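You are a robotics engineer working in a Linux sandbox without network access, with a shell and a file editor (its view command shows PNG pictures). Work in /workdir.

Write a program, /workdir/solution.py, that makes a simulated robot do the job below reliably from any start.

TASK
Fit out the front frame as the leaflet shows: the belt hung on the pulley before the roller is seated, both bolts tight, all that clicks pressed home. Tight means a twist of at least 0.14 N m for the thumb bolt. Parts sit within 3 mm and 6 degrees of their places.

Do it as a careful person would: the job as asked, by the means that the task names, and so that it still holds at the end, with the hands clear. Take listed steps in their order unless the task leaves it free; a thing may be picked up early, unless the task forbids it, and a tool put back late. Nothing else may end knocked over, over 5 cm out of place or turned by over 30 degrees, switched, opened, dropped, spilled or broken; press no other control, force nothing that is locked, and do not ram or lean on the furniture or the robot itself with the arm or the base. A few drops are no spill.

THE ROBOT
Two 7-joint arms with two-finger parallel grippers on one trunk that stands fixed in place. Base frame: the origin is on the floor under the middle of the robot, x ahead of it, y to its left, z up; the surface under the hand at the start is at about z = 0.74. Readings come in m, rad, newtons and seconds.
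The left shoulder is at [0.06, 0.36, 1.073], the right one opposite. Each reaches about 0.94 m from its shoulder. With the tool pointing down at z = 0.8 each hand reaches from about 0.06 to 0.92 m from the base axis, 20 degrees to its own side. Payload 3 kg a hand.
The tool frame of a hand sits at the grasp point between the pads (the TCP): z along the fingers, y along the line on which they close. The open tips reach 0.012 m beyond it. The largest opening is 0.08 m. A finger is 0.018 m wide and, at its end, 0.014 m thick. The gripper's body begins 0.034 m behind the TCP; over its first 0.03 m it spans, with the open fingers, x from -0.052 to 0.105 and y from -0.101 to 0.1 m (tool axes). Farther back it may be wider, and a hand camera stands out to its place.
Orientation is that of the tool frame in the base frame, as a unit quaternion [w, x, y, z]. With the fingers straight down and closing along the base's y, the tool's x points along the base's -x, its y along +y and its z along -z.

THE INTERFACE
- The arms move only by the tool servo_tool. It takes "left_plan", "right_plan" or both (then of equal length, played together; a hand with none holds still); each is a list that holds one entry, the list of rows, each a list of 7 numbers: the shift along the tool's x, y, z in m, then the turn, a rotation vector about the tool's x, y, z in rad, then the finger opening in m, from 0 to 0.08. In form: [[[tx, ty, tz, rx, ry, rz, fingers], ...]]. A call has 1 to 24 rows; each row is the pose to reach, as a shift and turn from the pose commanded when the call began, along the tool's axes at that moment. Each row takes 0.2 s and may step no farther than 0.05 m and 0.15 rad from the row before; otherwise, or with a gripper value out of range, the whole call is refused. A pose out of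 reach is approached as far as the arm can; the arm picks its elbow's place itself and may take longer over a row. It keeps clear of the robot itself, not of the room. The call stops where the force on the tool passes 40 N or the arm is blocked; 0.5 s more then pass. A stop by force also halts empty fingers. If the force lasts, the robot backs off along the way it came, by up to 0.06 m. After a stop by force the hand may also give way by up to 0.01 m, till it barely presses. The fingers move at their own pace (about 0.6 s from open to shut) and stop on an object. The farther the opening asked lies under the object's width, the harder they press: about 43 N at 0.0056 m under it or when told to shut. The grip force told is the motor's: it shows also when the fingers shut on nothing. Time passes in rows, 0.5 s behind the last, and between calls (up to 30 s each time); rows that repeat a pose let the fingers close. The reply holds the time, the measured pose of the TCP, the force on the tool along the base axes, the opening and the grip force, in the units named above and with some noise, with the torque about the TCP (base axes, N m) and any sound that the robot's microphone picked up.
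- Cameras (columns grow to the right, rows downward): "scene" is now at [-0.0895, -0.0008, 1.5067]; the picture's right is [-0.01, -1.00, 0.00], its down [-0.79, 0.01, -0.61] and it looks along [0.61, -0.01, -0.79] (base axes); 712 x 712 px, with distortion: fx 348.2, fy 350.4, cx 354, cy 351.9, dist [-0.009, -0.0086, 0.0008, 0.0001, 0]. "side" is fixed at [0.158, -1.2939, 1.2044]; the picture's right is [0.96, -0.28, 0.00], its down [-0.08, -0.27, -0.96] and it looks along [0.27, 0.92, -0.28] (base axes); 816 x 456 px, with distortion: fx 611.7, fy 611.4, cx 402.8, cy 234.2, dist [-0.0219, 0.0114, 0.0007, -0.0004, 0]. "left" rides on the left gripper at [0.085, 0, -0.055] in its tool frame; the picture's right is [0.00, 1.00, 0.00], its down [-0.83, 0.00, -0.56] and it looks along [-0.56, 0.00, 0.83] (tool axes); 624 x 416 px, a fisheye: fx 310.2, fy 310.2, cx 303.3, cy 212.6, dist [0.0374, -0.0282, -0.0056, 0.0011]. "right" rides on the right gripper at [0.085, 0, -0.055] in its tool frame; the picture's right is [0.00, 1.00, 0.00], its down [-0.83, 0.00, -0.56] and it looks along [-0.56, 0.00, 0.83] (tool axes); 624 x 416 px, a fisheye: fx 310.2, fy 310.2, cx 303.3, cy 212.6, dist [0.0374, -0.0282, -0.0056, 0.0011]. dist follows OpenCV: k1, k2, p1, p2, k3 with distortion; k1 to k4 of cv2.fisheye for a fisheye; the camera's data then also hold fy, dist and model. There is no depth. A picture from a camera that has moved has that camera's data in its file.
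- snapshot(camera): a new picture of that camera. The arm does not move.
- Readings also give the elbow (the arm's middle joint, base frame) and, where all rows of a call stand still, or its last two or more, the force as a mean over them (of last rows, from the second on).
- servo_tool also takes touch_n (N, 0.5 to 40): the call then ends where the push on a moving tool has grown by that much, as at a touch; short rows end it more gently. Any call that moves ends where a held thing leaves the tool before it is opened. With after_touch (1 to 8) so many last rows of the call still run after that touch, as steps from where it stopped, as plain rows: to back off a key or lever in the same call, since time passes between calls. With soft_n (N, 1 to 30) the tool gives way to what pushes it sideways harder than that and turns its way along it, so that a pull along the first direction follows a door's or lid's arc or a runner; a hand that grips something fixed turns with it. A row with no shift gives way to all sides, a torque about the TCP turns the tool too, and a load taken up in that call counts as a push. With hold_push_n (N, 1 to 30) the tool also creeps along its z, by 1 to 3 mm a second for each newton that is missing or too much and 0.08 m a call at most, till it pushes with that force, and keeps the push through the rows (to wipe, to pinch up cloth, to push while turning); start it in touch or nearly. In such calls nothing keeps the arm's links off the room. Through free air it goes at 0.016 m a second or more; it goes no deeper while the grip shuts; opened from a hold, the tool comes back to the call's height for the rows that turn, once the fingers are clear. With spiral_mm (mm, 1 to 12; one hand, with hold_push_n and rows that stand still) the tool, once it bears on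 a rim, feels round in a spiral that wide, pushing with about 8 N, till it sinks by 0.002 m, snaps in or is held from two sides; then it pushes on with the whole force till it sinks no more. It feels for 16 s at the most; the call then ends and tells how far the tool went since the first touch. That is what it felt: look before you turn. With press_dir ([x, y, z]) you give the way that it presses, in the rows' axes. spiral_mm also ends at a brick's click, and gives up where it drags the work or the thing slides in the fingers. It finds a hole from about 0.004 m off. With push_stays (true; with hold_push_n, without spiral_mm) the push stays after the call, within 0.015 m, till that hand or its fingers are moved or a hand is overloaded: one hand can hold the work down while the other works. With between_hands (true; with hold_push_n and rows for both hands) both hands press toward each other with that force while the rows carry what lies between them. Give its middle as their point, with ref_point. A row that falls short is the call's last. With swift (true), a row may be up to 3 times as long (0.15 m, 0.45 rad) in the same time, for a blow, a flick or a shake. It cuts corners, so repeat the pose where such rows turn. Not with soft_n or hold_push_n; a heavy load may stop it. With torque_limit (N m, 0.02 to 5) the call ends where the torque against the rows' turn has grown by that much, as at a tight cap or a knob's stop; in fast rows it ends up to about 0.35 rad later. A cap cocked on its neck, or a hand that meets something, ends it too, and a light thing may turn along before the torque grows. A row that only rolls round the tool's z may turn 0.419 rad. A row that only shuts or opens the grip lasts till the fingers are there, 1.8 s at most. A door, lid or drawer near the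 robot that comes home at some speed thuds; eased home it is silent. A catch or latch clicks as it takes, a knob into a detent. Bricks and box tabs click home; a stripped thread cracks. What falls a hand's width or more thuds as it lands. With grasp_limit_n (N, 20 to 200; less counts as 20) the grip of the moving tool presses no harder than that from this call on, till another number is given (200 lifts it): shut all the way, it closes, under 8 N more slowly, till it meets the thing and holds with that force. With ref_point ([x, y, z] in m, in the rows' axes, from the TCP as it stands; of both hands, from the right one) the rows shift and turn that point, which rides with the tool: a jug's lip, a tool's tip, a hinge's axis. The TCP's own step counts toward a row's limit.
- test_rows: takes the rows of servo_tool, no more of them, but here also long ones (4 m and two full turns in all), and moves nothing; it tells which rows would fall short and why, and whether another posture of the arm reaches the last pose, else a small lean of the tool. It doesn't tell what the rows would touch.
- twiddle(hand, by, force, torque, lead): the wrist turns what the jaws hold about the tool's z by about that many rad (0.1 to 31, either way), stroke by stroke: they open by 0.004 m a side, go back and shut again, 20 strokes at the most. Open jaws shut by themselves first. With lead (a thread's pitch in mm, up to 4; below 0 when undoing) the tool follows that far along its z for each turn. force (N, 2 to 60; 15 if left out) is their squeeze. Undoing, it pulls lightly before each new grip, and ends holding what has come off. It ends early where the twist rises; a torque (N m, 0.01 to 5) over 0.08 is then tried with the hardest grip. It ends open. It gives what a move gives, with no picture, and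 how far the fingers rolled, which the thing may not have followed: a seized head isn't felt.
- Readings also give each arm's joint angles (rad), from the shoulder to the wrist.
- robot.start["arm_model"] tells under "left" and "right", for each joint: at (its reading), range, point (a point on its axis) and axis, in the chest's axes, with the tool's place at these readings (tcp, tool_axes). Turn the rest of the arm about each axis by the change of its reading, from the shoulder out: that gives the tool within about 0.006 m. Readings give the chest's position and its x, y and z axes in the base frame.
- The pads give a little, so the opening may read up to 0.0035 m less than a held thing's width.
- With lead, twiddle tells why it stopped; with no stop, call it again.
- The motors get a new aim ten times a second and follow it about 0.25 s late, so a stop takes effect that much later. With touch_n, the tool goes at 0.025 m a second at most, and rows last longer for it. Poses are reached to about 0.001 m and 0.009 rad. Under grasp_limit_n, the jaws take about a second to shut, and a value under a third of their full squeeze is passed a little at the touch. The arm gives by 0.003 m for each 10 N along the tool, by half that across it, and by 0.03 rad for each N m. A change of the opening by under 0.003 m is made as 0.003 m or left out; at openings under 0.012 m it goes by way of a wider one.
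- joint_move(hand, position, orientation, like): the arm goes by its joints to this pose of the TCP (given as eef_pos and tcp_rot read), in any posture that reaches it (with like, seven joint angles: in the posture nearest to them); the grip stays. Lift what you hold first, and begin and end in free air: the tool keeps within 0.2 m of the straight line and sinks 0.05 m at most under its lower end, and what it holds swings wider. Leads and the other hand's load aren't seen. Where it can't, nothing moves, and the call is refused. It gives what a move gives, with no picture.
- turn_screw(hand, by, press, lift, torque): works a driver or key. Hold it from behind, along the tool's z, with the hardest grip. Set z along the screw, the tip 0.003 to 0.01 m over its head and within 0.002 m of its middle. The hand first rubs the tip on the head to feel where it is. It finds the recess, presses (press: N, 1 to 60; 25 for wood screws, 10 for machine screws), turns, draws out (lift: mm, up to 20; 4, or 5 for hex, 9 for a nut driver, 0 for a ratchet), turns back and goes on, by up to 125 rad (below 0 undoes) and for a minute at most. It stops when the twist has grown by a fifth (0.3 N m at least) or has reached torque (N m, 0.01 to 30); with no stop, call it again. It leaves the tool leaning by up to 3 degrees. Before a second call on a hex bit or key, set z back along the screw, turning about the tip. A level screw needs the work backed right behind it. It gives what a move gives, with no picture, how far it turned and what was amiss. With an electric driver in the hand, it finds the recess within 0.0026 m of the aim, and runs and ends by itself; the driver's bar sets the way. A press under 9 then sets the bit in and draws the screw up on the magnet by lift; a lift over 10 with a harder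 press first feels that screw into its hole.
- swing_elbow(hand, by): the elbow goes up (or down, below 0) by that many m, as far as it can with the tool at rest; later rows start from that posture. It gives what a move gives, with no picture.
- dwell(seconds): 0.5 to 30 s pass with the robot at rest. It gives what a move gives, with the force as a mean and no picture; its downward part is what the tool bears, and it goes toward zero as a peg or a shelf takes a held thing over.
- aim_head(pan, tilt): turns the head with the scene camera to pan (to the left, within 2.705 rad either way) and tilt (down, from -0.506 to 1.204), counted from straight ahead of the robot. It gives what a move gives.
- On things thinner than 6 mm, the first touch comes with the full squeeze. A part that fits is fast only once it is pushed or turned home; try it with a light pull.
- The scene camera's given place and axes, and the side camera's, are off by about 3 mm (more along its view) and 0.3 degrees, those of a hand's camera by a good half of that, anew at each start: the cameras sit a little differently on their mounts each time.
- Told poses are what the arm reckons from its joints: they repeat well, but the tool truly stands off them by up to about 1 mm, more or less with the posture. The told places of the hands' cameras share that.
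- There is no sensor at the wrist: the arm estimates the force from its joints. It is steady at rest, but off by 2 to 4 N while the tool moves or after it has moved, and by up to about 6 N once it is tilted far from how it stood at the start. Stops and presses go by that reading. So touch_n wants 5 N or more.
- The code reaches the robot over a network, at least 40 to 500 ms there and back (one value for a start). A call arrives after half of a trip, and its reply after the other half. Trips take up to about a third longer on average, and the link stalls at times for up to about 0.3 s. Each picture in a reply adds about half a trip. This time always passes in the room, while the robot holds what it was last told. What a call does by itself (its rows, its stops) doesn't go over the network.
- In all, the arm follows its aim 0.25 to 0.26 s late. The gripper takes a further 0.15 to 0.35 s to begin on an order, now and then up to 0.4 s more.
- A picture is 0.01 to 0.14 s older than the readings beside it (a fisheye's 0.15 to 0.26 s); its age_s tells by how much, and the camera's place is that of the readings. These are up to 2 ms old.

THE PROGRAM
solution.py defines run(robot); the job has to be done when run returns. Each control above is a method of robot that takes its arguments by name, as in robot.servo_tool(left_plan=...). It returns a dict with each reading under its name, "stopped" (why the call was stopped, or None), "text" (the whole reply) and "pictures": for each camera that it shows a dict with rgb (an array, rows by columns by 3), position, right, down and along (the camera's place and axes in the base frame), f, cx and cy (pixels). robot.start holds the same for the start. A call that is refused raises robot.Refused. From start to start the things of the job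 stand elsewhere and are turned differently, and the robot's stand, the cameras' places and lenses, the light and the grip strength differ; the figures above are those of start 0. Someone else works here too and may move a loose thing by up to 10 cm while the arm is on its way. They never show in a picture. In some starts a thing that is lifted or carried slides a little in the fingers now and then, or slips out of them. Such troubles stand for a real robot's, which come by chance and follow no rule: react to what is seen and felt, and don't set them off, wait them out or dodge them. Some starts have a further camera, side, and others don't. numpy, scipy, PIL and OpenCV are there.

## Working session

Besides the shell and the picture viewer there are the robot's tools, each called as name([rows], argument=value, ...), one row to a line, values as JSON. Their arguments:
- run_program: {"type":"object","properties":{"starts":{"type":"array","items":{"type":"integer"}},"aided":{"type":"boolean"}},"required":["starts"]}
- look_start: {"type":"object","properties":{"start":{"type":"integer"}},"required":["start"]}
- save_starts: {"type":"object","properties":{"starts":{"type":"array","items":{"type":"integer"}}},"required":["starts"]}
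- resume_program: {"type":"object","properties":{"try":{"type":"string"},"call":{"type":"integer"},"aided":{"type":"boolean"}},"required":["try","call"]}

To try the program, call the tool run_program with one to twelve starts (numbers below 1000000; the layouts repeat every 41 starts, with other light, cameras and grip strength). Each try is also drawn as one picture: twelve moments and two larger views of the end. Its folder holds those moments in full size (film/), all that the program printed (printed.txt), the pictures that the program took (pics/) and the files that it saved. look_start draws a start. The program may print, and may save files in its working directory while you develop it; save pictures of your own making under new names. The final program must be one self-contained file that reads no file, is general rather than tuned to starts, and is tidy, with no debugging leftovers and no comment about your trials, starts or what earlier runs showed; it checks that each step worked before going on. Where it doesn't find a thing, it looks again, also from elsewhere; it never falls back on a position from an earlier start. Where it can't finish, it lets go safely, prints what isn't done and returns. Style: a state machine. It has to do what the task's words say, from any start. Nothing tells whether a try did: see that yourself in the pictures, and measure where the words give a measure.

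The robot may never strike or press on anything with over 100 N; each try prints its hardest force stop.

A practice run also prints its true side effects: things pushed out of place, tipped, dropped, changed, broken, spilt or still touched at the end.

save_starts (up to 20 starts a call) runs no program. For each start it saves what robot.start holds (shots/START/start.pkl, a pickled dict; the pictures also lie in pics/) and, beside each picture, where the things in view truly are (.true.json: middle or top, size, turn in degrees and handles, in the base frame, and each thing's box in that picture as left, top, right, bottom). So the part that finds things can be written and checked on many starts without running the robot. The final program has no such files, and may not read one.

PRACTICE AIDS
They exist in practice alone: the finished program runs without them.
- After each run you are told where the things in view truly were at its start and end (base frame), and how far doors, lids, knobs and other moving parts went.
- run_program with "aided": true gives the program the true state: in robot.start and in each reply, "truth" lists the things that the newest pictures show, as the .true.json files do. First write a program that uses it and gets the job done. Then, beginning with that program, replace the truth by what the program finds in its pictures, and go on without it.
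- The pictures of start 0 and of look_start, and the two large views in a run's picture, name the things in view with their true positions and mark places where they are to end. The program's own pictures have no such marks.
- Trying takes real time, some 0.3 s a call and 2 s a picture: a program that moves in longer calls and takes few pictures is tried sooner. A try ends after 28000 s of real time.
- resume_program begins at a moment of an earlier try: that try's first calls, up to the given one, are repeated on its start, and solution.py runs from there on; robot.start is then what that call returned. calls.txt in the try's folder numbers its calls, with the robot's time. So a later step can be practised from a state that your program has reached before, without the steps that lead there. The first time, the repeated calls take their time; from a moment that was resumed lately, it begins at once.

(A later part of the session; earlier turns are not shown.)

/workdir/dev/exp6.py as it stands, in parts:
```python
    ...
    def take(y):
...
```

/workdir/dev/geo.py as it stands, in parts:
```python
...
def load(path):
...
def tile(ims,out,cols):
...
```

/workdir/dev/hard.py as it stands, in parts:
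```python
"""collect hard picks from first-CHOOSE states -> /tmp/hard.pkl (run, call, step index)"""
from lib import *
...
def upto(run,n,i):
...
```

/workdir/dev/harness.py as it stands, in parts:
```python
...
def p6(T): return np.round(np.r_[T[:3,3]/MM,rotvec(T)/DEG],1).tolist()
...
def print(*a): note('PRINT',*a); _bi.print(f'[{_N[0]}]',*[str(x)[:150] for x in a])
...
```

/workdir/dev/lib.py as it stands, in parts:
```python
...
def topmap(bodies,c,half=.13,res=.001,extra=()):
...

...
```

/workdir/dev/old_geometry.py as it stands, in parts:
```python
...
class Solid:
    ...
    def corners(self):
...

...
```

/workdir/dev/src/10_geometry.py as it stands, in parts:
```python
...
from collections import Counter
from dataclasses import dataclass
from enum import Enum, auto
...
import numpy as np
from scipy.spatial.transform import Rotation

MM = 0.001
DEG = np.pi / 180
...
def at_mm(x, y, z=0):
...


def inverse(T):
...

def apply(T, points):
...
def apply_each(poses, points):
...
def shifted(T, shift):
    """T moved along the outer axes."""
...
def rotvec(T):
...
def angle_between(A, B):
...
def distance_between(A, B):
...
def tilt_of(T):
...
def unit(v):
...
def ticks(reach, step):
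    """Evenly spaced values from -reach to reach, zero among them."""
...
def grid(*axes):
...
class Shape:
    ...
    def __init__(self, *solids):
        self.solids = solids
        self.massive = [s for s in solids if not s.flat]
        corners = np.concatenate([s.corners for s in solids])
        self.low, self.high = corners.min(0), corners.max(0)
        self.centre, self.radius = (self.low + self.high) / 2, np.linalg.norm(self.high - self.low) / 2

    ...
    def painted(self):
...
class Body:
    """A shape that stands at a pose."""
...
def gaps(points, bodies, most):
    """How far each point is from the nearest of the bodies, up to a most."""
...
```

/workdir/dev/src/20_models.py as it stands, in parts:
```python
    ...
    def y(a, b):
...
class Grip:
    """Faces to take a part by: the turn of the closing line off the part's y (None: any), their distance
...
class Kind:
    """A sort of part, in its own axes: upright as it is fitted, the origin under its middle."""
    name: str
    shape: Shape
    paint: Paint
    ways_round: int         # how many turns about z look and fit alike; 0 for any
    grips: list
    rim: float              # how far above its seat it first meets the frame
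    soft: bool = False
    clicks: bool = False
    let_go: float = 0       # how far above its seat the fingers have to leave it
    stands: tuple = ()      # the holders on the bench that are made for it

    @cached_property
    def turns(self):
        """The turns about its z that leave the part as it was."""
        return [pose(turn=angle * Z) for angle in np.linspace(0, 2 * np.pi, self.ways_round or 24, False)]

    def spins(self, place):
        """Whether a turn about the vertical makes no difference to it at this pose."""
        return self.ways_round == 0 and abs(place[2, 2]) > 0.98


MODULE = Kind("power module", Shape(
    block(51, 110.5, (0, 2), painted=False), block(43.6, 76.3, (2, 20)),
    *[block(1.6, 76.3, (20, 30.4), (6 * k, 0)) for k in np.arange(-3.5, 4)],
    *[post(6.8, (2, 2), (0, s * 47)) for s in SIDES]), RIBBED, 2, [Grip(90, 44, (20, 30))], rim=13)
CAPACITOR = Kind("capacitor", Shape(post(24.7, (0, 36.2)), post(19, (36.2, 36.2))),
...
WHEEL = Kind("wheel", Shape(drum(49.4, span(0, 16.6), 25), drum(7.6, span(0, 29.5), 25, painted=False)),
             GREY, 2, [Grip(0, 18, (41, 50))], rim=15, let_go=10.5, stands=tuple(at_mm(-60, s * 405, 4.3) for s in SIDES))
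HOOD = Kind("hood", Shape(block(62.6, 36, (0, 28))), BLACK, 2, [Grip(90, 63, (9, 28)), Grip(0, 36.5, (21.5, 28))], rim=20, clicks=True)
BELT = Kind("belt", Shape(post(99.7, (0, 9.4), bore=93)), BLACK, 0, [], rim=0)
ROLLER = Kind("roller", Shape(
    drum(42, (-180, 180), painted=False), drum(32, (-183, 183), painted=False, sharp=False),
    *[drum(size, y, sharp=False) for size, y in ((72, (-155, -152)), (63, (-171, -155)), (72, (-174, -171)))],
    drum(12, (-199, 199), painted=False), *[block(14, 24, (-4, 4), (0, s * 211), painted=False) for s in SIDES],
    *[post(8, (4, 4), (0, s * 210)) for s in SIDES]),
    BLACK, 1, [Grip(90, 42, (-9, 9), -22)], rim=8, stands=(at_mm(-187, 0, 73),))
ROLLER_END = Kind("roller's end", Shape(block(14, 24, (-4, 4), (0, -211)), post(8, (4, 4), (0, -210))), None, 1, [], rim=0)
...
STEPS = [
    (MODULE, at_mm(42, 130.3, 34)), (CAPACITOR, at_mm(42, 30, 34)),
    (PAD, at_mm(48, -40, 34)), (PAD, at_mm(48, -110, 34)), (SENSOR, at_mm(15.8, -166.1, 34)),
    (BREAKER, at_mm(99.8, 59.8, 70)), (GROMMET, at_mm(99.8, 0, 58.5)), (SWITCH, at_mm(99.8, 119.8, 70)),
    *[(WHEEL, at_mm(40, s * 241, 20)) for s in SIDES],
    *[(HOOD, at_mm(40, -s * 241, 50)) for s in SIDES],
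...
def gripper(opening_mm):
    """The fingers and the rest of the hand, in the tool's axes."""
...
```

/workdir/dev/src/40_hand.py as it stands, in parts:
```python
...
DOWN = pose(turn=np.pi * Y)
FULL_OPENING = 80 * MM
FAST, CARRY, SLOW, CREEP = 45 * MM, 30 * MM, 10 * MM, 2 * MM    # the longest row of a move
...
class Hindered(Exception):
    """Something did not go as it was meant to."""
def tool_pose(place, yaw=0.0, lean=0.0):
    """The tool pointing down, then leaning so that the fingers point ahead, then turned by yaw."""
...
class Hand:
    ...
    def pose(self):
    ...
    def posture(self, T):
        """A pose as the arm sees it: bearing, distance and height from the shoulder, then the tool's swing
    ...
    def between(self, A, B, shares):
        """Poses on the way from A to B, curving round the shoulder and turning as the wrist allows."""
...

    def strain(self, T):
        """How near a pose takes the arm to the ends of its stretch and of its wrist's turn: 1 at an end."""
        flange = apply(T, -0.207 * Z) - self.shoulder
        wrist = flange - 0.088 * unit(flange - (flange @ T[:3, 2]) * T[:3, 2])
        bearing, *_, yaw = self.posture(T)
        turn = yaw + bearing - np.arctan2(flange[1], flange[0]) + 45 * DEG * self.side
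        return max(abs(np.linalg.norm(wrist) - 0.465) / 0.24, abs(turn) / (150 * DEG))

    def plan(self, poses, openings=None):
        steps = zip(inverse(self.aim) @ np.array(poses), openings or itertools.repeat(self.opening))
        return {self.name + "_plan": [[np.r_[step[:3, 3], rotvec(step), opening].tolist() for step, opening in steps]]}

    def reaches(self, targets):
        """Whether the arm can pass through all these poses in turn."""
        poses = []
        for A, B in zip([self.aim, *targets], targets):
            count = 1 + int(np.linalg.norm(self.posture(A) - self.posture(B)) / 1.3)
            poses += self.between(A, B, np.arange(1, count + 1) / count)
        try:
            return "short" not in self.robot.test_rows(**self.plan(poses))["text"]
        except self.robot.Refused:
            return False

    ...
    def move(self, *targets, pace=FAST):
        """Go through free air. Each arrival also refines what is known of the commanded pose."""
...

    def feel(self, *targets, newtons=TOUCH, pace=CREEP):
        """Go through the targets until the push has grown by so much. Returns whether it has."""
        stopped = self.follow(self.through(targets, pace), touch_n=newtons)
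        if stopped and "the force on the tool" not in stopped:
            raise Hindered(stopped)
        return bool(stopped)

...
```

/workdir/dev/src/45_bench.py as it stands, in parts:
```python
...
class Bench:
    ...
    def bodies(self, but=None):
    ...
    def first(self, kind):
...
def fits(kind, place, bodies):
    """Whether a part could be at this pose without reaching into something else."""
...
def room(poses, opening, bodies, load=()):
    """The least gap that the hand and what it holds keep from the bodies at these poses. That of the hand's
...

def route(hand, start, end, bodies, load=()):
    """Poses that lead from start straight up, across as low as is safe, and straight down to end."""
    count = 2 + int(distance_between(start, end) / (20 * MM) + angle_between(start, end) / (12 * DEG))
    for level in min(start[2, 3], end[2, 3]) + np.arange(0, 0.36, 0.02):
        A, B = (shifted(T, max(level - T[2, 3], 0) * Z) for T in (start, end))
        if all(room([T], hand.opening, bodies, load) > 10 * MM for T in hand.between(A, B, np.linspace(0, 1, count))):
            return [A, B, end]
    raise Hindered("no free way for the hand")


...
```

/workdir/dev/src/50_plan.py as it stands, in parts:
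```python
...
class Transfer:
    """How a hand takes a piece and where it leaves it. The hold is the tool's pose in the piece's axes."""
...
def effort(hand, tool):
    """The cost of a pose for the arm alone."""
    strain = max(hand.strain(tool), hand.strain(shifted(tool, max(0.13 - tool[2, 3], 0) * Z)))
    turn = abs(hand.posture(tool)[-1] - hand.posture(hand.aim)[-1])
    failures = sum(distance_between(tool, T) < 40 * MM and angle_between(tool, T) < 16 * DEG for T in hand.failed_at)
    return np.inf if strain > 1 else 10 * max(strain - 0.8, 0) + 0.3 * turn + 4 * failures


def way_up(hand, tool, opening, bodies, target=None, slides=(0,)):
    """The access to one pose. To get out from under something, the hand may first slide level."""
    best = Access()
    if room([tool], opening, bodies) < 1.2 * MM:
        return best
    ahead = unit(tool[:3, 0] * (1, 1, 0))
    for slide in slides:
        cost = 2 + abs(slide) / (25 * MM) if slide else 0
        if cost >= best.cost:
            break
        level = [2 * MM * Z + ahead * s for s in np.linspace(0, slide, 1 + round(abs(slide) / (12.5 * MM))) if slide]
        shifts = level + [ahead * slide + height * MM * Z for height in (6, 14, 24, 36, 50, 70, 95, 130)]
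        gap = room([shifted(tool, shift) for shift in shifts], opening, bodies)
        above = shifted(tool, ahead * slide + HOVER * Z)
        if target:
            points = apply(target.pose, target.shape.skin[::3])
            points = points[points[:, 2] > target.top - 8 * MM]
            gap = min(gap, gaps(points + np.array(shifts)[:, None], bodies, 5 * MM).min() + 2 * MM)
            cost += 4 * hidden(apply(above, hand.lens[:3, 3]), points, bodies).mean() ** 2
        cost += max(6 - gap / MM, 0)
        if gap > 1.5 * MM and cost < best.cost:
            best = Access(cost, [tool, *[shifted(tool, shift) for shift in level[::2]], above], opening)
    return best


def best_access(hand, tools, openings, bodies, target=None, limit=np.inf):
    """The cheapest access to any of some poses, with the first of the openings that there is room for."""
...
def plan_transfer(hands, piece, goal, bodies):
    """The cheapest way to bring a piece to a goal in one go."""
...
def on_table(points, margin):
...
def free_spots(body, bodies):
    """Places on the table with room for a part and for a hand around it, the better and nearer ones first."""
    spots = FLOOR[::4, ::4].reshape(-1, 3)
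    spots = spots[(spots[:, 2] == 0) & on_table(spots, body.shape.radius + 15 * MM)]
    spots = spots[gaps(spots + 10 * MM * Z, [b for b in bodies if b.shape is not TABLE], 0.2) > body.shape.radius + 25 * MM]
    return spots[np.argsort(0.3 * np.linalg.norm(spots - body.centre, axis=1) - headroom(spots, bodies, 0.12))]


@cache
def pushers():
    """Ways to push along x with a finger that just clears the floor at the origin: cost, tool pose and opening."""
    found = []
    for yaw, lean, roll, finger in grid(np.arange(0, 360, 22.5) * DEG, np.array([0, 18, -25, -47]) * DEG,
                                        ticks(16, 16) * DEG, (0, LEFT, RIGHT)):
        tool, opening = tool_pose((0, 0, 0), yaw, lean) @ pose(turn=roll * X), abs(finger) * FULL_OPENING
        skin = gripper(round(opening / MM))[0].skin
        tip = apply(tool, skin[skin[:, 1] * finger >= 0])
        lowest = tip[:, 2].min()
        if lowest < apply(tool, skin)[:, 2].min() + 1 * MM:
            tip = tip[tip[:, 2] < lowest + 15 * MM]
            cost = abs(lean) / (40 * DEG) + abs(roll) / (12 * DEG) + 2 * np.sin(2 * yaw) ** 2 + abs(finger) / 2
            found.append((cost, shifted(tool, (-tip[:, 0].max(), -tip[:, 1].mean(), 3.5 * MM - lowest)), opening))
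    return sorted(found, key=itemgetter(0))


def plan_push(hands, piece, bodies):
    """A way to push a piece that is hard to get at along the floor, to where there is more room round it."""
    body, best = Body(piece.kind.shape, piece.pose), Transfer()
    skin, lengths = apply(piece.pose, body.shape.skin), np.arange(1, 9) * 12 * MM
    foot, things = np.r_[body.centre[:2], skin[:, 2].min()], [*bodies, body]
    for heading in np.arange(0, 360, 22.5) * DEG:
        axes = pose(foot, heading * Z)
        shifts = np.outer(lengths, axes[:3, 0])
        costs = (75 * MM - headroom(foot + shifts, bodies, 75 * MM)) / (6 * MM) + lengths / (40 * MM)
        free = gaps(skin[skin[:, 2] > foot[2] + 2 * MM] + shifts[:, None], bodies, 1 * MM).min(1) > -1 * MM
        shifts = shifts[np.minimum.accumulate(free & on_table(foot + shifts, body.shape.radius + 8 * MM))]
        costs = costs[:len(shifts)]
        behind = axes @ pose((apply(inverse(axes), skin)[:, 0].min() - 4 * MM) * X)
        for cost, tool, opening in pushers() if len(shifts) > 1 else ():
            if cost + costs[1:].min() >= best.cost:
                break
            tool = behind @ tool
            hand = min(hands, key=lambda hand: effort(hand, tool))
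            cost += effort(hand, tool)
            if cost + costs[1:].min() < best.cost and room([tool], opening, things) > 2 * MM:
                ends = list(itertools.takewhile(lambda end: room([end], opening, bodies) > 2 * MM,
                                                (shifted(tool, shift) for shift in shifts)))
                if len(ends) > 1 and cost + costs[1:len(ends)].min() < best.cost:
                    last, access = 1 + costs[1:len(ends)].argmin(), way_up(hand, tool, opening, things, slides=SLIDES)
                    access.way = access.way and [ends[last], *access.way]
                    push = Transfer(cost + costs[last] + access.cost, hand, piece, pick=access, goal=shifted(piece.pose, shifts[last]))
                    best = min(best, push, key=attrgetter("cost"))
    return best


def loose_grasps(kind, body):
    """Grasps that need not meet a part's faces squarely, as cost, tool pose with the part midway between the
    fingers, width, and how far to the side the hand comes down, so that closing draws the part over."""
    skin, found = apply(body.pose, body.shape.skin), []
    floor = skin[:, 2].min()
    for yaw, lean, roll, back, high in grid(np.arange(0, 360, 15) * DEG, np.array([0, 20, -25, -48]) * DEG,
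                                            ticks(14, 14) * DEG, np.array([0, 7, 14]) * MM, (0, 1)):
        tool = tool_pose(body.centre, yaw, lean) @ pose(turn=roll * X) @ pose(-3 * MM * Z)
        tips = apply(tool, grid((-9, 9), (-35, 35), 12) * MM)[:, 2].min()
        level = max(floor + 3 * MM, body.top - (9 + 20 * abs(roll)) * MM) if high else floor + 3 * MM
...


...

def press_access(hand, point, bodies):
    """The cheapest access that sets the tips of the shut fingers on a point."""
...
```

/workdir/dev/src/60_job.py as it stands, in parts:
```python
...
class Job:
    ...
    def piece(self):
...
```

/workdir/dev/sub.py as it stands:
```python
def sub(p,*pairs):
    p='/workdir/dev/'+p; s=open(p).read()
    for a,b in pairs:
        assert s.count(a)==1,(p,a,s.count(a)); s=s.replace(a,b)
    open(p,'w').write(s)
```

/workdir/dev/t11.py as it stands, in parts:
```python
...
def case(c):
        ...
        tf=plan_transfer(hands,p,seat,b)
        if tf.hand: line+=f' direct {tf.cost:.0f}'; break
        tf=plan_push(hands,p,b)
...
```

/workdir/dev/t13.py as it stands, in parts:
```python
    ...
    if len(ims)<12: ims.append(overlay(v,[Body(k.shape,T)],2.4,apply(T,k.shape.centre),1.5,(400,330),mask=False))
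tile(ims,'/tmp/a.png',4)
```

```bash
cd /workdir/dev; cp -r src src_v2; python - <<'E'
from sub import sub
sub('src/10_geometry.py',
('''        corners = np.concatenate([s.corners for s in solids])
        self.low, self.high = corners.min(0), corners.max(0)''','''        self.corners = np.concatenate([s.corners for s in solids])
        self.low, self.high = self.corners.min(0), self.corners.max(0)'''),
('''    @cached_property
    def boxes(self):''','''    @cached_property
    def foot(self):
        """The point under its middle, as low as its lowest."""
        return np.r_[self.centre[:2], apply(self.pose, self.shape.skin)[:, 2].min()]

    @cached_property
    def boxes(self):'''))
sub('src/20_models.py',
('[Grip(90, 44, (20, 30))]','[Grip(90, 44, (21.5, 30))]'),
('''    stands: tuple = ()      # the holders on the bench that are made for it
''','''    stands: tuple = ()      # the holders on the bench that are made for it
    ways_over: int = 1      # how many turns about y look and fit alike
'''),
('''    def spins(self, place):''','''    @cached_property
    def rolls(self):
        """The same about its y."""
        return [pose(turn=angle * Y) for angle in np.linspace(0, 2 * np.pi, self.ways_over, False)]

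    def spins(self, place):'''),
('''GREY, 2, [Grip(0, 18, (41, 50))], rim=15, let_go=10.5, stands=''','''GREY, 2, [Grip(0, 18, (41, 50))], rim=15, let_go=10.5, ways_over=72,
             stands='''),
('BLACK, 0, [], rim=0)','BLACK, 0, [], rim=0, ways_over=2)'),
('rim=8, stands=(at_mm(-187, 0, 73),))','rim=8, ways_over=2, stands=(at_mm(-187, 0, 73),))'),
)
sub('src/40_hand.py',
('''    def strain(self, T):
        """How near a pose takes the arm to the ends of its stretch and of its wrist's turn: 1 at an end."""
        flange = apply(T, -0.207 * Z) - self.shoulder
        wrist = flange - 0.088 * unit(flange - (flange @ T[:3, 2]) * T[:3, 2])
        bearing, *_, yaw = self.posture(T)
''','''    def limbs(self, T):
        """Where the wrist's joints and the forearm will about be with the tool at a pose."""
        flange = apply(T, -0.207 * Z)
        ahead = unit((flange - self.shoulder) * (1, 1, 0))
        hinge = unit(np.cross(T[:3, 2], ahead))
        wrist, forearm = flange + 0.088 * np.cross(T[:3, 2], hinge), 0.04 * Z - 0.09 * ahead
        return np.array([flange, wrist, wrist + 0.085 * hinge, wrist - 0.085 * hinge, wrist + forearm,
                         wrist + 2 * forearm, apply(T, -0.26 * Z)])

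    def strain(self, T):
        """How near a pose takes the arm to the ends of its stretch and of its wrist's turn: 1 at an end."""
        flange, wrist = self.limbs(T)[:2] - self.shoulder
        bearing, *_, yaw = self.posture(T)
'''),
('''        steps = zip(inverse(self.aim) @ np.array(poses), openings or itertools.repeat(self.opening))
        return {self.name + "_plan": [[np.r_[step[:3, 3], rotvec(step), opening].tolist() for step, opening in steps]]}
''','''        """Rows for these poses. Their rotation vectors run on without a jump past half a turn."""
        rows, last = [], np.zeros(3)
        for step, opening in zip(inverse(self.aim) @ np.array(poses), openings or itertools.repeat(self.opening)):
            turn = rotvec(step)
            last = min(turn, turn - 2 * np.pi * unit(turn), key=lambda way: np.linalg.norm(way - last))
            rows.append(np.r_[step[:3, 3], last, opening].tolist())
        return {self.name + "_plan": [rows]}
'''),
('''        poses = []
        for A, B in zip([self.aim, *targets], targets):
            count = 1 + int(np.linalg.norm(self.posture(A) - self.posture(B)) / 1.3)
            poses += self.between(A, B, np.arange(1, count + 1) / count)
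''','''        legs, poses = list(itertools.pairwise([self.aim, *targets])), []
        lengths = np.array([np.linalg.norm(self.posture(A) - self.posture(B)) for A, B in legs])
        for (A, B), count in zip(legs, 1 + lengths // max(0.3, lengths.sum() / (24 - len(legs)))):
            poses += self.between(A, B, np.arange(1, count + 1) / count)
'''),
('''    def feel(self, *targets''','''    def back_out(self, way):
        """Go to the end of a way from wherever on it the hand has got to."""
        left = distance_between(self.aim, way[-1])
        self.move(*[T for T in way if distance_between(T, way[-1]) <= left], pace=SLOW)

    def feel(self, *targets'''),
)
sub('src/45_bench.py',
('''    """Poses that lead from start straight up, across as low as is safe, and straight down to end."""
    count = 2 + int(distance_between(start, end) / (20 * MM) + angle_between(start, end) / (12 * DEG))
    for level in min(start[2, 3], end[2, 3]) + np.arange(0, 0.36, 0.02):
        A, B = (shifted(T, max(level - T[2, 3], 0) * Z) for T in (start, end))
        if all(room([T], hand.opening, bodies, load) > 10 * MM for T in hand.between(A, B, np.linspace(0, 1, count))):
            return [A, B, end]
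    raise Hindered("no free way for the hand")
''','''    """Poses that lead from start to end, like a string drawn taut over what lies between them."""
    def least_lift(T):
        for lift in np.arange(0, 0.36, 0.02):
            if room([shifted(T, lift * Z)], hand.opening, bodies, load) > 10 * MM and arm_fits(hand, shifted(T, lift * Z), bodies):
                return lift
        raise Hindered("no free way for the hand")

    count = 2 + int(distance_between(start, end) / (20 * MM) + angle_between(start, end) / (12 * DEG))
    marks = hand.between(start, end, np.linspace(0, 1, count))
    lifts, bends = maximum_filter1d([least_lift(T) for T in marks], 3), [0]
    while bends[-1] < count - 1:
        k = bends[-1]
        bends.append(max(range(k + 1, count), key=lambda j: (lifts[j] - lifts[k] - 2 * MM) / (j - k)))
    return [*[shifted(marks[k], lifts[k] * Z) for k in bends if lifts[k]], end]
'''),
('''def route(hand''','''def arm_fits(hand, tool, bodies):
    return gaps(hand.limbs(tool), bodies, 60 * MM).min() > 56 * MM


def route(hand'''))
sub('src/10_geometry.py',('from scipy.spatial.transform','from scipy.ndimage import maximum_filter1d\nfrom scipy.spatial.transform'))
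s=open('src/50_plan.py').read()
a,b=s.index('def loose_grasps'),s.index('def press_access')
s=s[:a]+'''def clears_table(tools, opening):
    """Which of these poses keep the hand off the table, with a lean that the wrist can take."""
    fingers, rest = (apply_each(tools, shape.corners)[..., 2].min(1) for shape in gripper(round(opening / MM)))
    return (fingers > 2 * MM) & (rest > 5 * MM) & (tools[:, 2, 2] < -np.cos(56 * DEG))


@cache
def rests(kind):
    """Poses over the origin to leave a part in, with their costs: on a face or nearly, and best of all upright."""
    found = []
    for axis, quarters, slant in itertools.product((X, Y), (0, 1, -1, 2), ticks(0 if kind.stands else 15, 5)):
        body = Body(kind.shape, pose(turn=(90 * quarters + slant) * DEG * axis))
        found.append((20 * abs(quarters) + abs(slant) / 4, shifted(body.pose, -body.foot)))
    return sorted(found, key=itemgetter(0))


@cache
def pinches(kind):
    """All ways to hold a part by two opposite faces, as width, holds and costs. The costs count how it could be left."""
    found, offsets = [], grid(ticks(12, 3), 0, np.arange(-36, 7, 3)) * MM
    for solid, yaw in itertools.product(kind.shape.painted.solids, (0, 90) if kind.ways_round else (0,)):
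        skin, holds, costs = solid.skin(1.5 * MM), [], []
        for lean in np.arange(0, 360, 5) * DEG:
            middle = tool_pose(kind.shape.painted.centre, yaw * DEG, lean)
            points = apply(inverse(middle), skin)
            face = points[points[:, 1] > points[:, 1].max() - 0.05 * MM]
            for offset in offsets if 5 * MM < face[0, 1] < 39 * MM else ():
                pressed = face[(np.abs(face - offset)[:, ::2] < 8.5 * MM).all(1)]
                length = np.linalg.norm(np.ptp(pressed, axis=0)) / MM if len(pressed) else 0
                if length > 5:
                    holds.append(middle @ pose(offset - 3 * MM * Z))
                    costs.append(max(14 - length, 0) / 1.5 + np.linalg.norm(offset) / (15 * MM))
        if holds:
            holds, width = np.array(holds), 2 * face[0, 1]
            leaving = np.min([np.where(clears_table(rest @ holds, width), cost, np.inf) for cost, rest in rests(kind)], 0)
            found.append((width, holds, costs + leaving))
    return found


def plan_rest(transfer, body, bodies):
    """The transfer carried on to a free stand or a free spot on the table, where it leaves the piece as upright as it can."""
    hand, kind, hold = transfer.hand, transfer.piece.kind, transfer.hold
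    for _, rest in rests(kind):
        if not clears_table((rest @ hold)[None], transfer.width):
            continue
        if kind.stands and tilt_of(rest) < 1 * DEG:
            stands = sorted(kind.stands, key=lambda stand: distance_between(stand, body.pose))
            choices = [[stand @ turn for turn in kind.turns] for stand in stands if fits(kind, stand, bodies)]
        else:
            choices = [[pose(spot, yaw * DEG * Z) @ rest for yaw in range(0, 360, 30)] for spot in free_spots(body, bodies)[:40:5]]
        for goals in choices:
            put = best_access(hand, [goal @ hold for goal in goals], [min(transfer.width + 12 * MM, FULL_OPENING)], bodies)
            if put.way:
                return replace(transfer, goal=put.way[0] @ inverse(hold), put=put, aside=True)
    return Transfer()


def plan_aside(hands, piece, bodies):
    """A way to bring a piece that has fallen over or is hard to get at to where it stands free and more upright."""
    kind, body, options, found = piece.kind, Body(piece.kind.shape, piece.pose), [], []
    for (width, holds, costs), turn, roll in itertools.product(pinches(kind), kind.turns, kind.rolls[::3]):
        tools = piece.pose @ turn @ roll @ holds
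        good = clears_table(tools, width + 6 * MM) & (costs < np.inf)
        for shape, gap in zip(gripper(round(width / MM) + 6), (1.5 * MM, 4.5 * MM)):
            if good.any():
                good[good] = gaps(apply_each(tools[good], shape.skin[::19]), bodies, 5 * MM).min(1) > gap
        options += zip(costs[good] + 3 * (1 + tools[good, 2, 2]), tools[good], holds[good], itertools.repeat(width))
    for cost, tool, hold, width in sorted(options, key=itemgetter(0)):
        if len(found) > 40 or any(cost >= transfer.cost for transfer in found):
            break
        if room([tool], width + 2 * MM, [body]) > 0.2 * MM:
            hand = min(hands, key=lambda hand: effort(hand, tool))
            pick = best_access(hand, [tool], np.minimum(width + np.array([12, 6]) * MM, FULL_OPENING), bodies, body)
            found += [Transfer(cost + pick.cost, hand, piece, hold, width, pick)] if pick.way else []
    plans = (plan_rest(transfer, body, bodies) for transfer in sorted(found, key=attrgetter("cost")))
    return next((transfer for transfer in plans if transfer.hand), Transfer())


'''+s[b:]
open('src/50_plan.py','w').write(s)
sub('src/10_geometry.py',('import dataclass','import dataclass, replace'))
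sub('src/50_plan.py',
('''    if room([tool], opening, bodies) < 1.2 * MM:
''','''    if room([tool], opening, bodies) < 1.2 * MM or not arm_fits(hand, tool, bodies):
'''),
('''    return np.inf if strain > 1 else''','''    return np.inf if strain > 1 or failures > 1 else'''),
('on_table(spots, body.shape.radius + 15 * MM)','on_table(spots, body.shape.radius + 45 * MM)'),
('''def pushers():
    """Ways to push along x with a finger that just clears the floor at the origin: cost, tool pose and opening."""
''','''def pushers(height):
    """Ways to push a thing of this height along x with a finger that just clears the floor at the origin:
    cost, tool pose, opening, and how high the finger meets the thing."""
'''),
('''            tip = tip[tip[:, 2] < lowest + 15 * MM]
''','''            tip = tip[tip[:, 2] < lowest + height]
            front = tip[tip[:, 0] > tip[:, 0].max() - 2.1 * MM]
'''),
('''            found.append((cost, shifted(tool, (-tip[:, 0].max(), -tip[:, 1].mean(), 3.5 * MM - lowest)), opening))
''','''            shift = -np.array([tip[:, 0].max(), front[front[:, 2] < front[:, 2].min() + 9 * MM, 1].mean(), lowest - 3 * MM])
            found.append((cost, shifted(tool, shift), opening, front[:, 2].min() + shift[2]))
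'''),
('@cache\ndef pushers','def pushers'),
('''    foot, things = np.r_[body.centre[:2], skin[:, 2].min()], [*bodies, body]
''','''    foot, things, ways = body.foot, [*bodies, body], pushers(body.top - body.foot[2])
'''),
('''        behind = axes @ pose((apply(inverse(axes), skin)[:, 0].min() - 4 * MM) * X)
        for cost, tool, opening in pushers() if len(shifts) > 1 else ():
''','''        half = -apply(inverse(axes), skin)[:, 0].min()
        behind = axes @ pose(-(half + 4 * MM) * X)
        for cost, tool, opening, high in ways if len(shifts) > 1 else ():
'''),
('''            cost += effort(hand, tool)
''','''            cost += effort(hand, tool) + 8 * (high > 0.8 * half)
'''),
)
E
cat > t14.py <<'E'
from hard import *
C=[c for c in pickle.load(open('hard.pkl','rb')) if c[3]==np.inf]
def case(i):
    job,p,goal=upto(*C[i][:3]); hands,b,kind=job.hands,job.bench.bodies(p),p.kind; c0=p.pose[:3,3]
    line=f'{i} {C[i][0][9:]} {kind.name.split()[-1]} {p6(p.pose)[[0,1,5]].round()}'; t=time.time()
    tf=plan_transfer(hands,p,goal,b)
    if tf.hand: print(line,'direct %.0f'%tf.cost); return
    ex=[(apply(p.pose,kind.shape.skin),(255,0,0))]
    tf=plan_aside(hands,p,b); line+=f' | aside {tf.cost:.0f}'+(f' lean {tilt_of(tf.pick.way[0]@DOWN)/DEG:.0f} way {len(tf.pick.way)} goal {p6(tf.goal)[:2].round()} tilt {tilt_of(tf.goal)/DEG:.0f}' if tf.hand else '')+f' {time.time()-t:.0f}s |'; t=time.time()
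    for k in range(3):
        tf=plan_transfer(hands,p,goal,b)
        if tf.hand: line+=f' direct {tf.cost:.0f}'; break
        tf=plan_push(hands,p,b)
        if not tf.hand: line+=' NONE'; break
        f,r=gripper(round(tf.pick.opening/MM))
        if k==0: ex=[(apply(tf.pick.way[1],r.skin),(200,200,200)),(apply(tf.pick.way[1],f.skin),(0,255,255))]+ex
        ex.append((apply(tf.goal,kind.shape.skin),(255,160,0)))
        line+=f' push {tf.cost:.0f} {tf.hand.name[0]} open {tf.pick.opening} lean {tilt_of(tf.pick.way[0]@DOWN)/DEG:.0f} by {((tf.goal-p.pose)[:2,3]/MM).round()} way {len(tf.pick.way)};'; p.pose=tf.goal
    print(line,round(time.time()-t),flush=True)
    im=topmap(b,c0,.13,.001,ex); cv2.putText(im,f'{i}',(2,14),0,.45,(255,255,255),1); return im
from multiprocessing import Pool
tile([im for im in Pool(2).map(case,range(len(C)),1) if im is not None],'/tmp/a.png',6)
E
OMP_NUM_THREADS=1 python t14.py
```

```text
0 1 module [-189.  388.   -3.] direct 6
2 2 hood [ -46. -291.   32.] | aside 5 lean 45 way 2 goal [ -75. -297.] tilt 0 9s | push 3 r open 0.0 lean 18 by [-22.   9.] way 3; direct 11 8
1 2 switch [-160.  196.  115.] | aside inf 5s | NONE 27
3 3 module [-202.  384.   14.] direct 6
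4 3 sensor [-124. -163.   -4.] | aside inf 3s | NONE 29
5 3 switch [-157.  188.   71.] | aside inf 1s | NONE 27
8 6 module [-211.  370.   -3.] direct 5
9 6 switch [-163.  184.   95.] | aside inf 1s | NONE 27
6 5 module [-189.  376.   -2.] direct 6
7 5 grommet [-145.  230.   56.] | aside inf 5s | push 12 r open 0.0 lean 25 by [ -9. -22.] way 3; NONE 47
10 7 breaker [-107. -152.    0.] | aside inf 6s | NONE 34
12 7 switch [-214.  172.   99.] | aside 11 lean 35 way 4 goal [-195.  351.] tilt 0 6s | push 13 r open 0.08 lean 47 by [32. 78.] way 3; direct 3 13
11 7 grommet [-166.  213.   79.] | aside 13 lean 45 way 4 goal [-195.  351.] tilt 0 5s | push 12 r open 0.08 lean 49 by [ 17. -17.] way 3; push 28 r open 0.0 lean 49 by [  9. -22.] way 5; NONE 64
13 8 module [-202.  378.   13.] direct 6
14 8 grommet [-155.  225.   73.] | aside 11 lean 40 way 2 goal [-195.  351.] tilt 0 5s | push 13 r open 0.0 lean 25 by [  0. -24.] way 3; push 28 r open 0.0 lean 49 by [ 17. -17.] way 5; NONE 63
15 9 module [-208.  386.    9.] direct 6
16 9 cushion [  55. -258.   -0.] | aside 15 lean 50 way 4 goal [ 165. -345.] tilt 0 12s | push 24 r open 0.0 lean 47 by [17. 17.] way 3; NONE 57
17 10 module [-182.  363.   -5.] direct 5
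18 10 switch [-154.  205.   46.] | aside 14 lean 50 way 5 goal [-196.  351.] tilt 5 2s | push 28 r open 0.0 lean 49 by [  9. -22.] way 5; NONE 46
19 11 breaker [ -90. -161.   -0.] | aside inf 5s | NONE 28
20 11 grommet [-97. 270.  63.] | aside 9 lean 50 way 2 goal [-195.  351.] tilt 0 5s | push 4 l open 0.08 lean 25 by [-55.  23.] way 3; direct 3 9
21 11 hood [142.  76.  91.] | aside 6 lean 5 way 2 goal [-75.  87.] tilt 0 4s | NONE 8
22 11 bumper [114. 276.  -0.] | aside inf 5s | push 10 l open 0.08 lean 25 by [22. -9.] way 3; NONE 41
23 12 breaker [-109. -149.    0.] | aside inf 4s | push 22 r open 0.08 lean 47 by [-17. -17.] way 3; NONE 57
25 13 grommet [-202.  201.   82.] | aside 7 lean 45 way 4 goal [-195.  351.] tilt 0 11s | push 11 r open 0.0 lean 49 by [59. 59.] way 3; direct 2 11
24 12 grommet [-155.  217.  109.] | aside 8 lean 40 way 4 goal [-195.  351.] tilt 0 10s | push 13 r open 0.08 lean 47 by [  9. -22.] way 3; NONE 43
26 14 module [-181.  382.    0.] direct 6
27 16 sensor [-126. -156.  167.] | aside 8 lean 15 way 2 goal [ -75. -105.] tilt 0 2s | NONE 27
```

View /tmp/a.png

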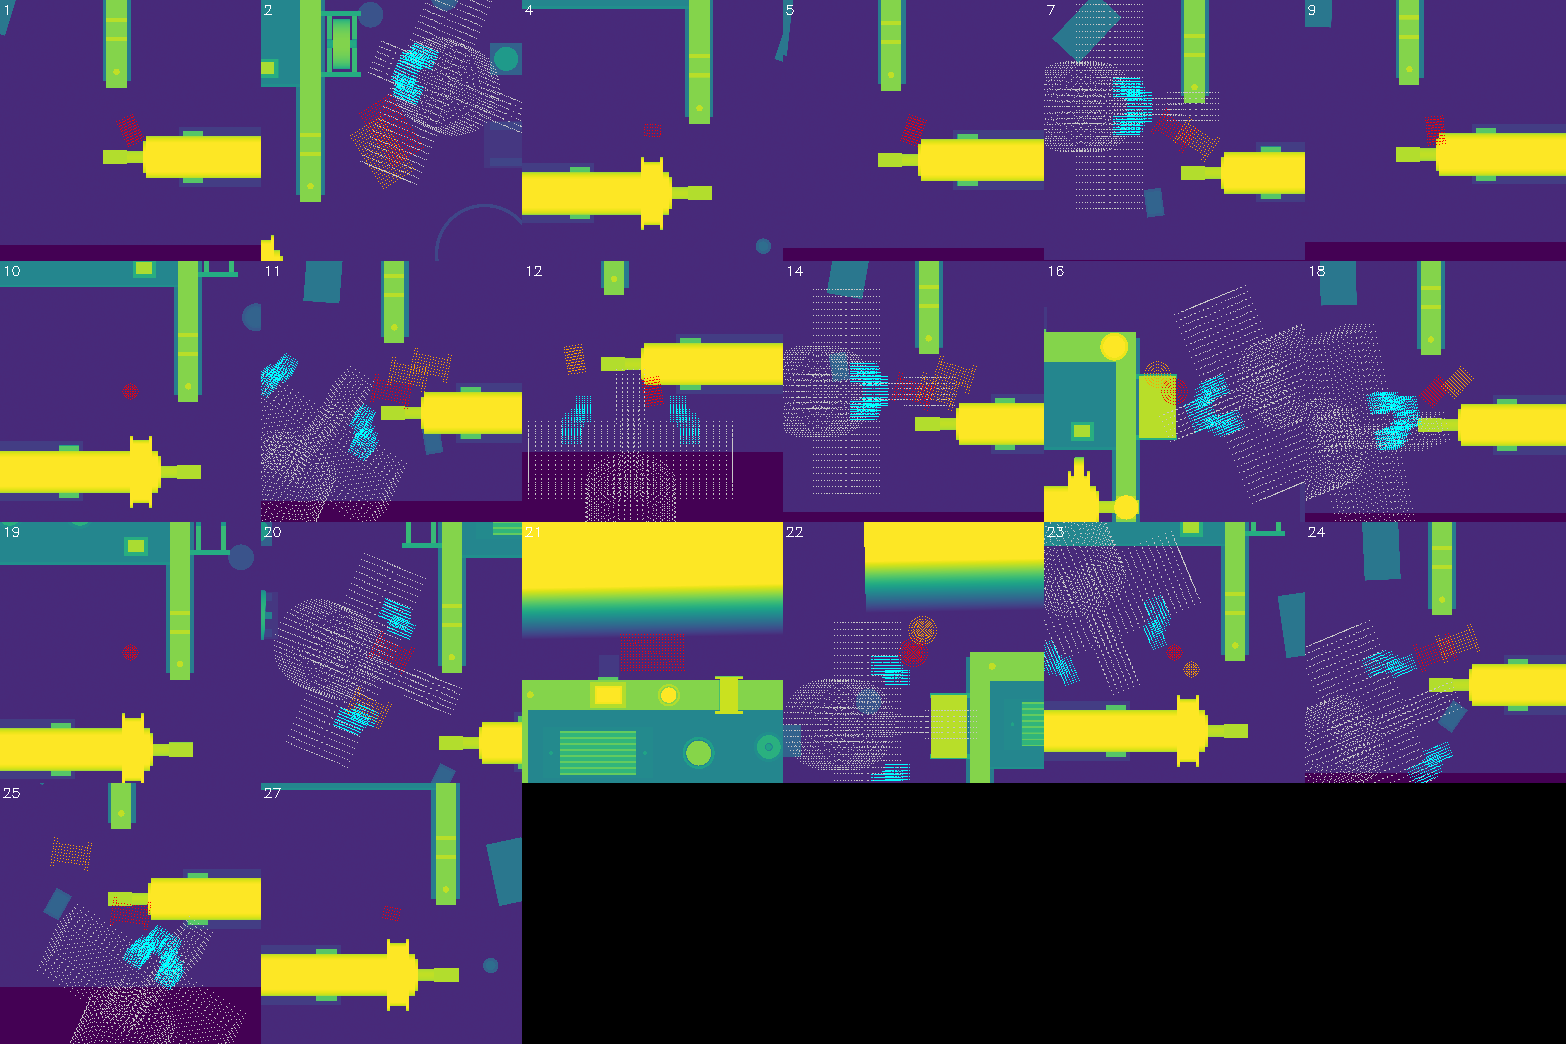

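```bash
cd /workdir/dev; cat > t15.py <<'E'
from hard import *
C=[c for c in pickle.load(open('hard.pkl','rb')) if c[3]==np.inf and STEPS[c[2]][0] is not MODULE]
def skewed(hands,piece,bodies,yaws,rolls):
    kind, body, options, found = piece.kind, Body(piece.kind.shape, piece.pose), [], []
    skin=apply(piece.pose,kind.shape.skin[::2])
    for (width, holds, costs), turn, yaw, roll in itertools.product(pinches(kind), kind.turns, yaws if kind.ways_round else (0,), rolls):
        keep=(holds[:,2,2]<-.55)&(costs<np.inf); holds,costs=holds[keep],costs[keep]
        tools = piece.pose @ turn @ pose(turn=yaw*DEG*Z) @ holds @ pose(3*MM*Z,roll*DEG*X)@pose(-3*MM*Z)
        y=skin@tools[:,:3,1].T-(tools[:,:3,3]*tools[:,:3,1]).sum(1); w=min(2*np.abs(y).max(0).mean() if yaw or roll else width,74*MM)
        good = clears_table(tools, w + 6 * MM)
        for shape, gap in zip(gripper(round(w / MM) + 6), (1.5 * MM, 4.5 * MM)):
            if good.any():
                good[good] = gaps(apply_each(tools[good], shape.skin[::19]), bodies, 5 * MM).min(1) > gap
        options += zip(costs[good] + 3 * (1 + tools[good, 2, 2])+abs(yaw)/8+abs(roll)/3, tools[good], holds[good], itertools.repeat((w,yaw,roll)))
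    for cost, tool, hold, (width,yaw,roll) in sorted(options, key=itemgetter(0))[:4000]:
        if len(found) > 20 or any(cost >= f[0] for f in found): break
        if room([tool], width + 4 * MM, [body]) > 0.2 * MM:
            hand = min(hands, key=lambda hand: effort(hand, tool))
            pick = best_access(hand, [tool], np.minimum(width + np.array([12, 6]) * MM, FULL_OPENING), bodies, body)
            found += [(cost + pick.cost,pick.cost,yaw,roll,tilt_of(hold@DOWN)/DEG,len(pick.way))] if pick.way else []
    return '%.0f(%.0f) y%d r%d l%.0f w%d'%min(found) if found else 'none'
def case(i):
    job,p,goal=upto(*C[i][:3]); hands,b,kind=job.hands,job.bench.bodies(p),p.kind
    line=f'{i} {C[i][0][9:]} {kind.name.split()[-1]} {p6(p.pose)[[0,1,5]].round()}'; t=time.time()
    line+=' | yaw '+skewed(hands,p,b,(0,15,-15,30,-30,45,-45),(0,))+' | roll '+skewed(hands,p,b,(0,20,-20,40,-40),(12,-12,24,-24))+' |'
    if p.pose[0,3]<-70:
      for T in (at_mm(-187,-42,73),at_mm(-187,45,73),at_mm(-30,0,74)):
        job.bench.first(ROLLER).pose=T; b=job.bench.bodies(p)
        tf=plan_transfer(hands,p,goal,b)
        line+=f' D{tf.cost:.0f}' if tf.hand else f' a{plan_aside(hands,p,b).cost:.0f}'
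    print(line,'|',round(time.time()-t),flush=True)
from multiprocessing import Pool
Pool(2).map(case,range(len(C)),1)
E
OMP_NUM_THREADS=1 timeout 570 python t15.py
```

```text
1 2 hood [ -46. -291.   32.] | yaw 5(3) y0 r0 l35 w2 | roll 5(0) y0 r12 l0 w2 | | 8
0 2 switch [-160.  196.  115.] | yaw 16(12) y-15 r0 l50 w5 | roll none | | 9
3 3 switch [-157.  188.   71.] | yaw none | roll none | | 4
2 3 sensor [-124. -163.   -4.] | yaw 9(4) y-30 r0 l10 w2 | roll 11(3) y-20 r12 l10 w2 | | 9
5 6 switch [-163.  184.   95.] | yaw none | roll none | | 5
6 7 breaker [-107. -152.    0.] | yaw none | roll none | | 1
4 5 grommet [-145.  230.   56.] | yaw 7(2) y30 r0 l25 w2 | roll 10(2) y20 r12 l25 w2 | | 23
7 7 grommet [-166.  213.   79.] | yaw 11(7) y15 r0 l30 w5 | roll 13(7) y0 r12 l30 w4 | | 14
9 8 grommet [-155.  225.   73.] | yaw 6(3) y15 r0 l25 w2 | roll 11(5) y0 r12 l30 w2 | | 10
8 7 switch [-214.  172.   99.] | yaw 10(8) y0 r0 l50 w4 | roll 13(5) y0 r-12 l50 w4 | | 12
10 9 cushion [  55. -258.   -0.] | yaw 15(8) y0 r0 l50 w4 | roll 19(8) y0 r12 l50 w4 | | 6
12 11 breaker [ -90. -161.   -0.] | yaw none | roll none | | 1
13 11 grommet [-97. 270.  63.] | yaw 6(3) y15 r0 l10 w2 | roll 7(2) y0 r12 l15 w2 | | 8
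11 10 switch [-154.  205.   46.] | yaw 13(9) y-15 r0 l50 w5 | roll 18(9) y-20 r12 l50 w5 | | 19
15 11 bumper [114. 276.  -0.] | yaw none | roll 14(3) y0 r12 l15 w2 | | 1
16 12 breaker [-109. -149.    0.] | yaw none | roll none | | 1
14 11 hood [142.  76.  91.] | yaw 6(5) y0 r0 l5 w2 | roll 10(5) y0 r12 l5 w2 | | 6
18 13 grommet [-202.  201.   82.] | yaw 7(6) y0 r0 l45 w4 | roll 12(7) y0 r-12 l40 w4 | | 11
17 12 grommet [-155.  217.  109.] | yaw 8(6) y0 r0 l40 w4 | roll 12(6) y0 r12 l45 w4 | | 15
19 16 sensor [-126. -156.  167.] | yaw 7(4) y-15 r0 l15 w2 | roll 9(3) y0 r12 l15 w2 | | 7
```

```bash
cd /workdir/dev; sed -i "s/if p.pose\[0,3\]<-70:/if p.pose[0,3]<-.07:/; s/^    line+=' | yaw '/    if len(sys.argv)>1: line+=' | yaw '/; s/at_mm(-30,0,74))/at_mm(-30,0,74),None)/" t15.py; OMP_NUM_THREADS=1 timeout 570 python t15.py | grep -v '] |'
```

```text
0 2 switch [-160.  196.  115.] D10 ainf D7 D7 | 5
3 3 switch [-157.  188.   71.] ainf ainf D6 D5 | 3
2 3 sensor [-124. -163.   -4.] a11 a5 D10 D3 | 10
5 6 switch [-163.  184.   95.] ainf ainf ainf ainf | 5
4 5 grommet [-145.  230.   56.] a5 ainf D13 D13 | 12
6 7 breaker [-107. -152.    0.] ainf ainf D7 D2 | 15
7 7 grommet [-166.  213.   79.] a8 ainf a6 a6 | 11
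9 8 grommet [-155.  225.   73.] a11 ainf a11 a11 | 9
11 10 switch [-154.  205.   46.] a4 ainf D5 D5 | 9
8 7 switch [-214.  172.   99.] a8 a11 a8 a8 | 21
13 11 grommet [-97. 270.  63.] D15 a9 D15 D15 | 12
12 11 breaker [ -90. -161.   -0.] ainf ainf ainf D2 | 17
17 12 grommet [-155.  217.  109.] D5 ainf D5 D5 | 4
16 12 breaker [-109. -149.    0.] ainf ainf D7 D2 | 15
19 16 sensor [-126. -156.  167.] ainf a7 D7 D3 | 6
18 13 grommet [-202.  201.   82.] D18 a8 D16 D6 | 16
```

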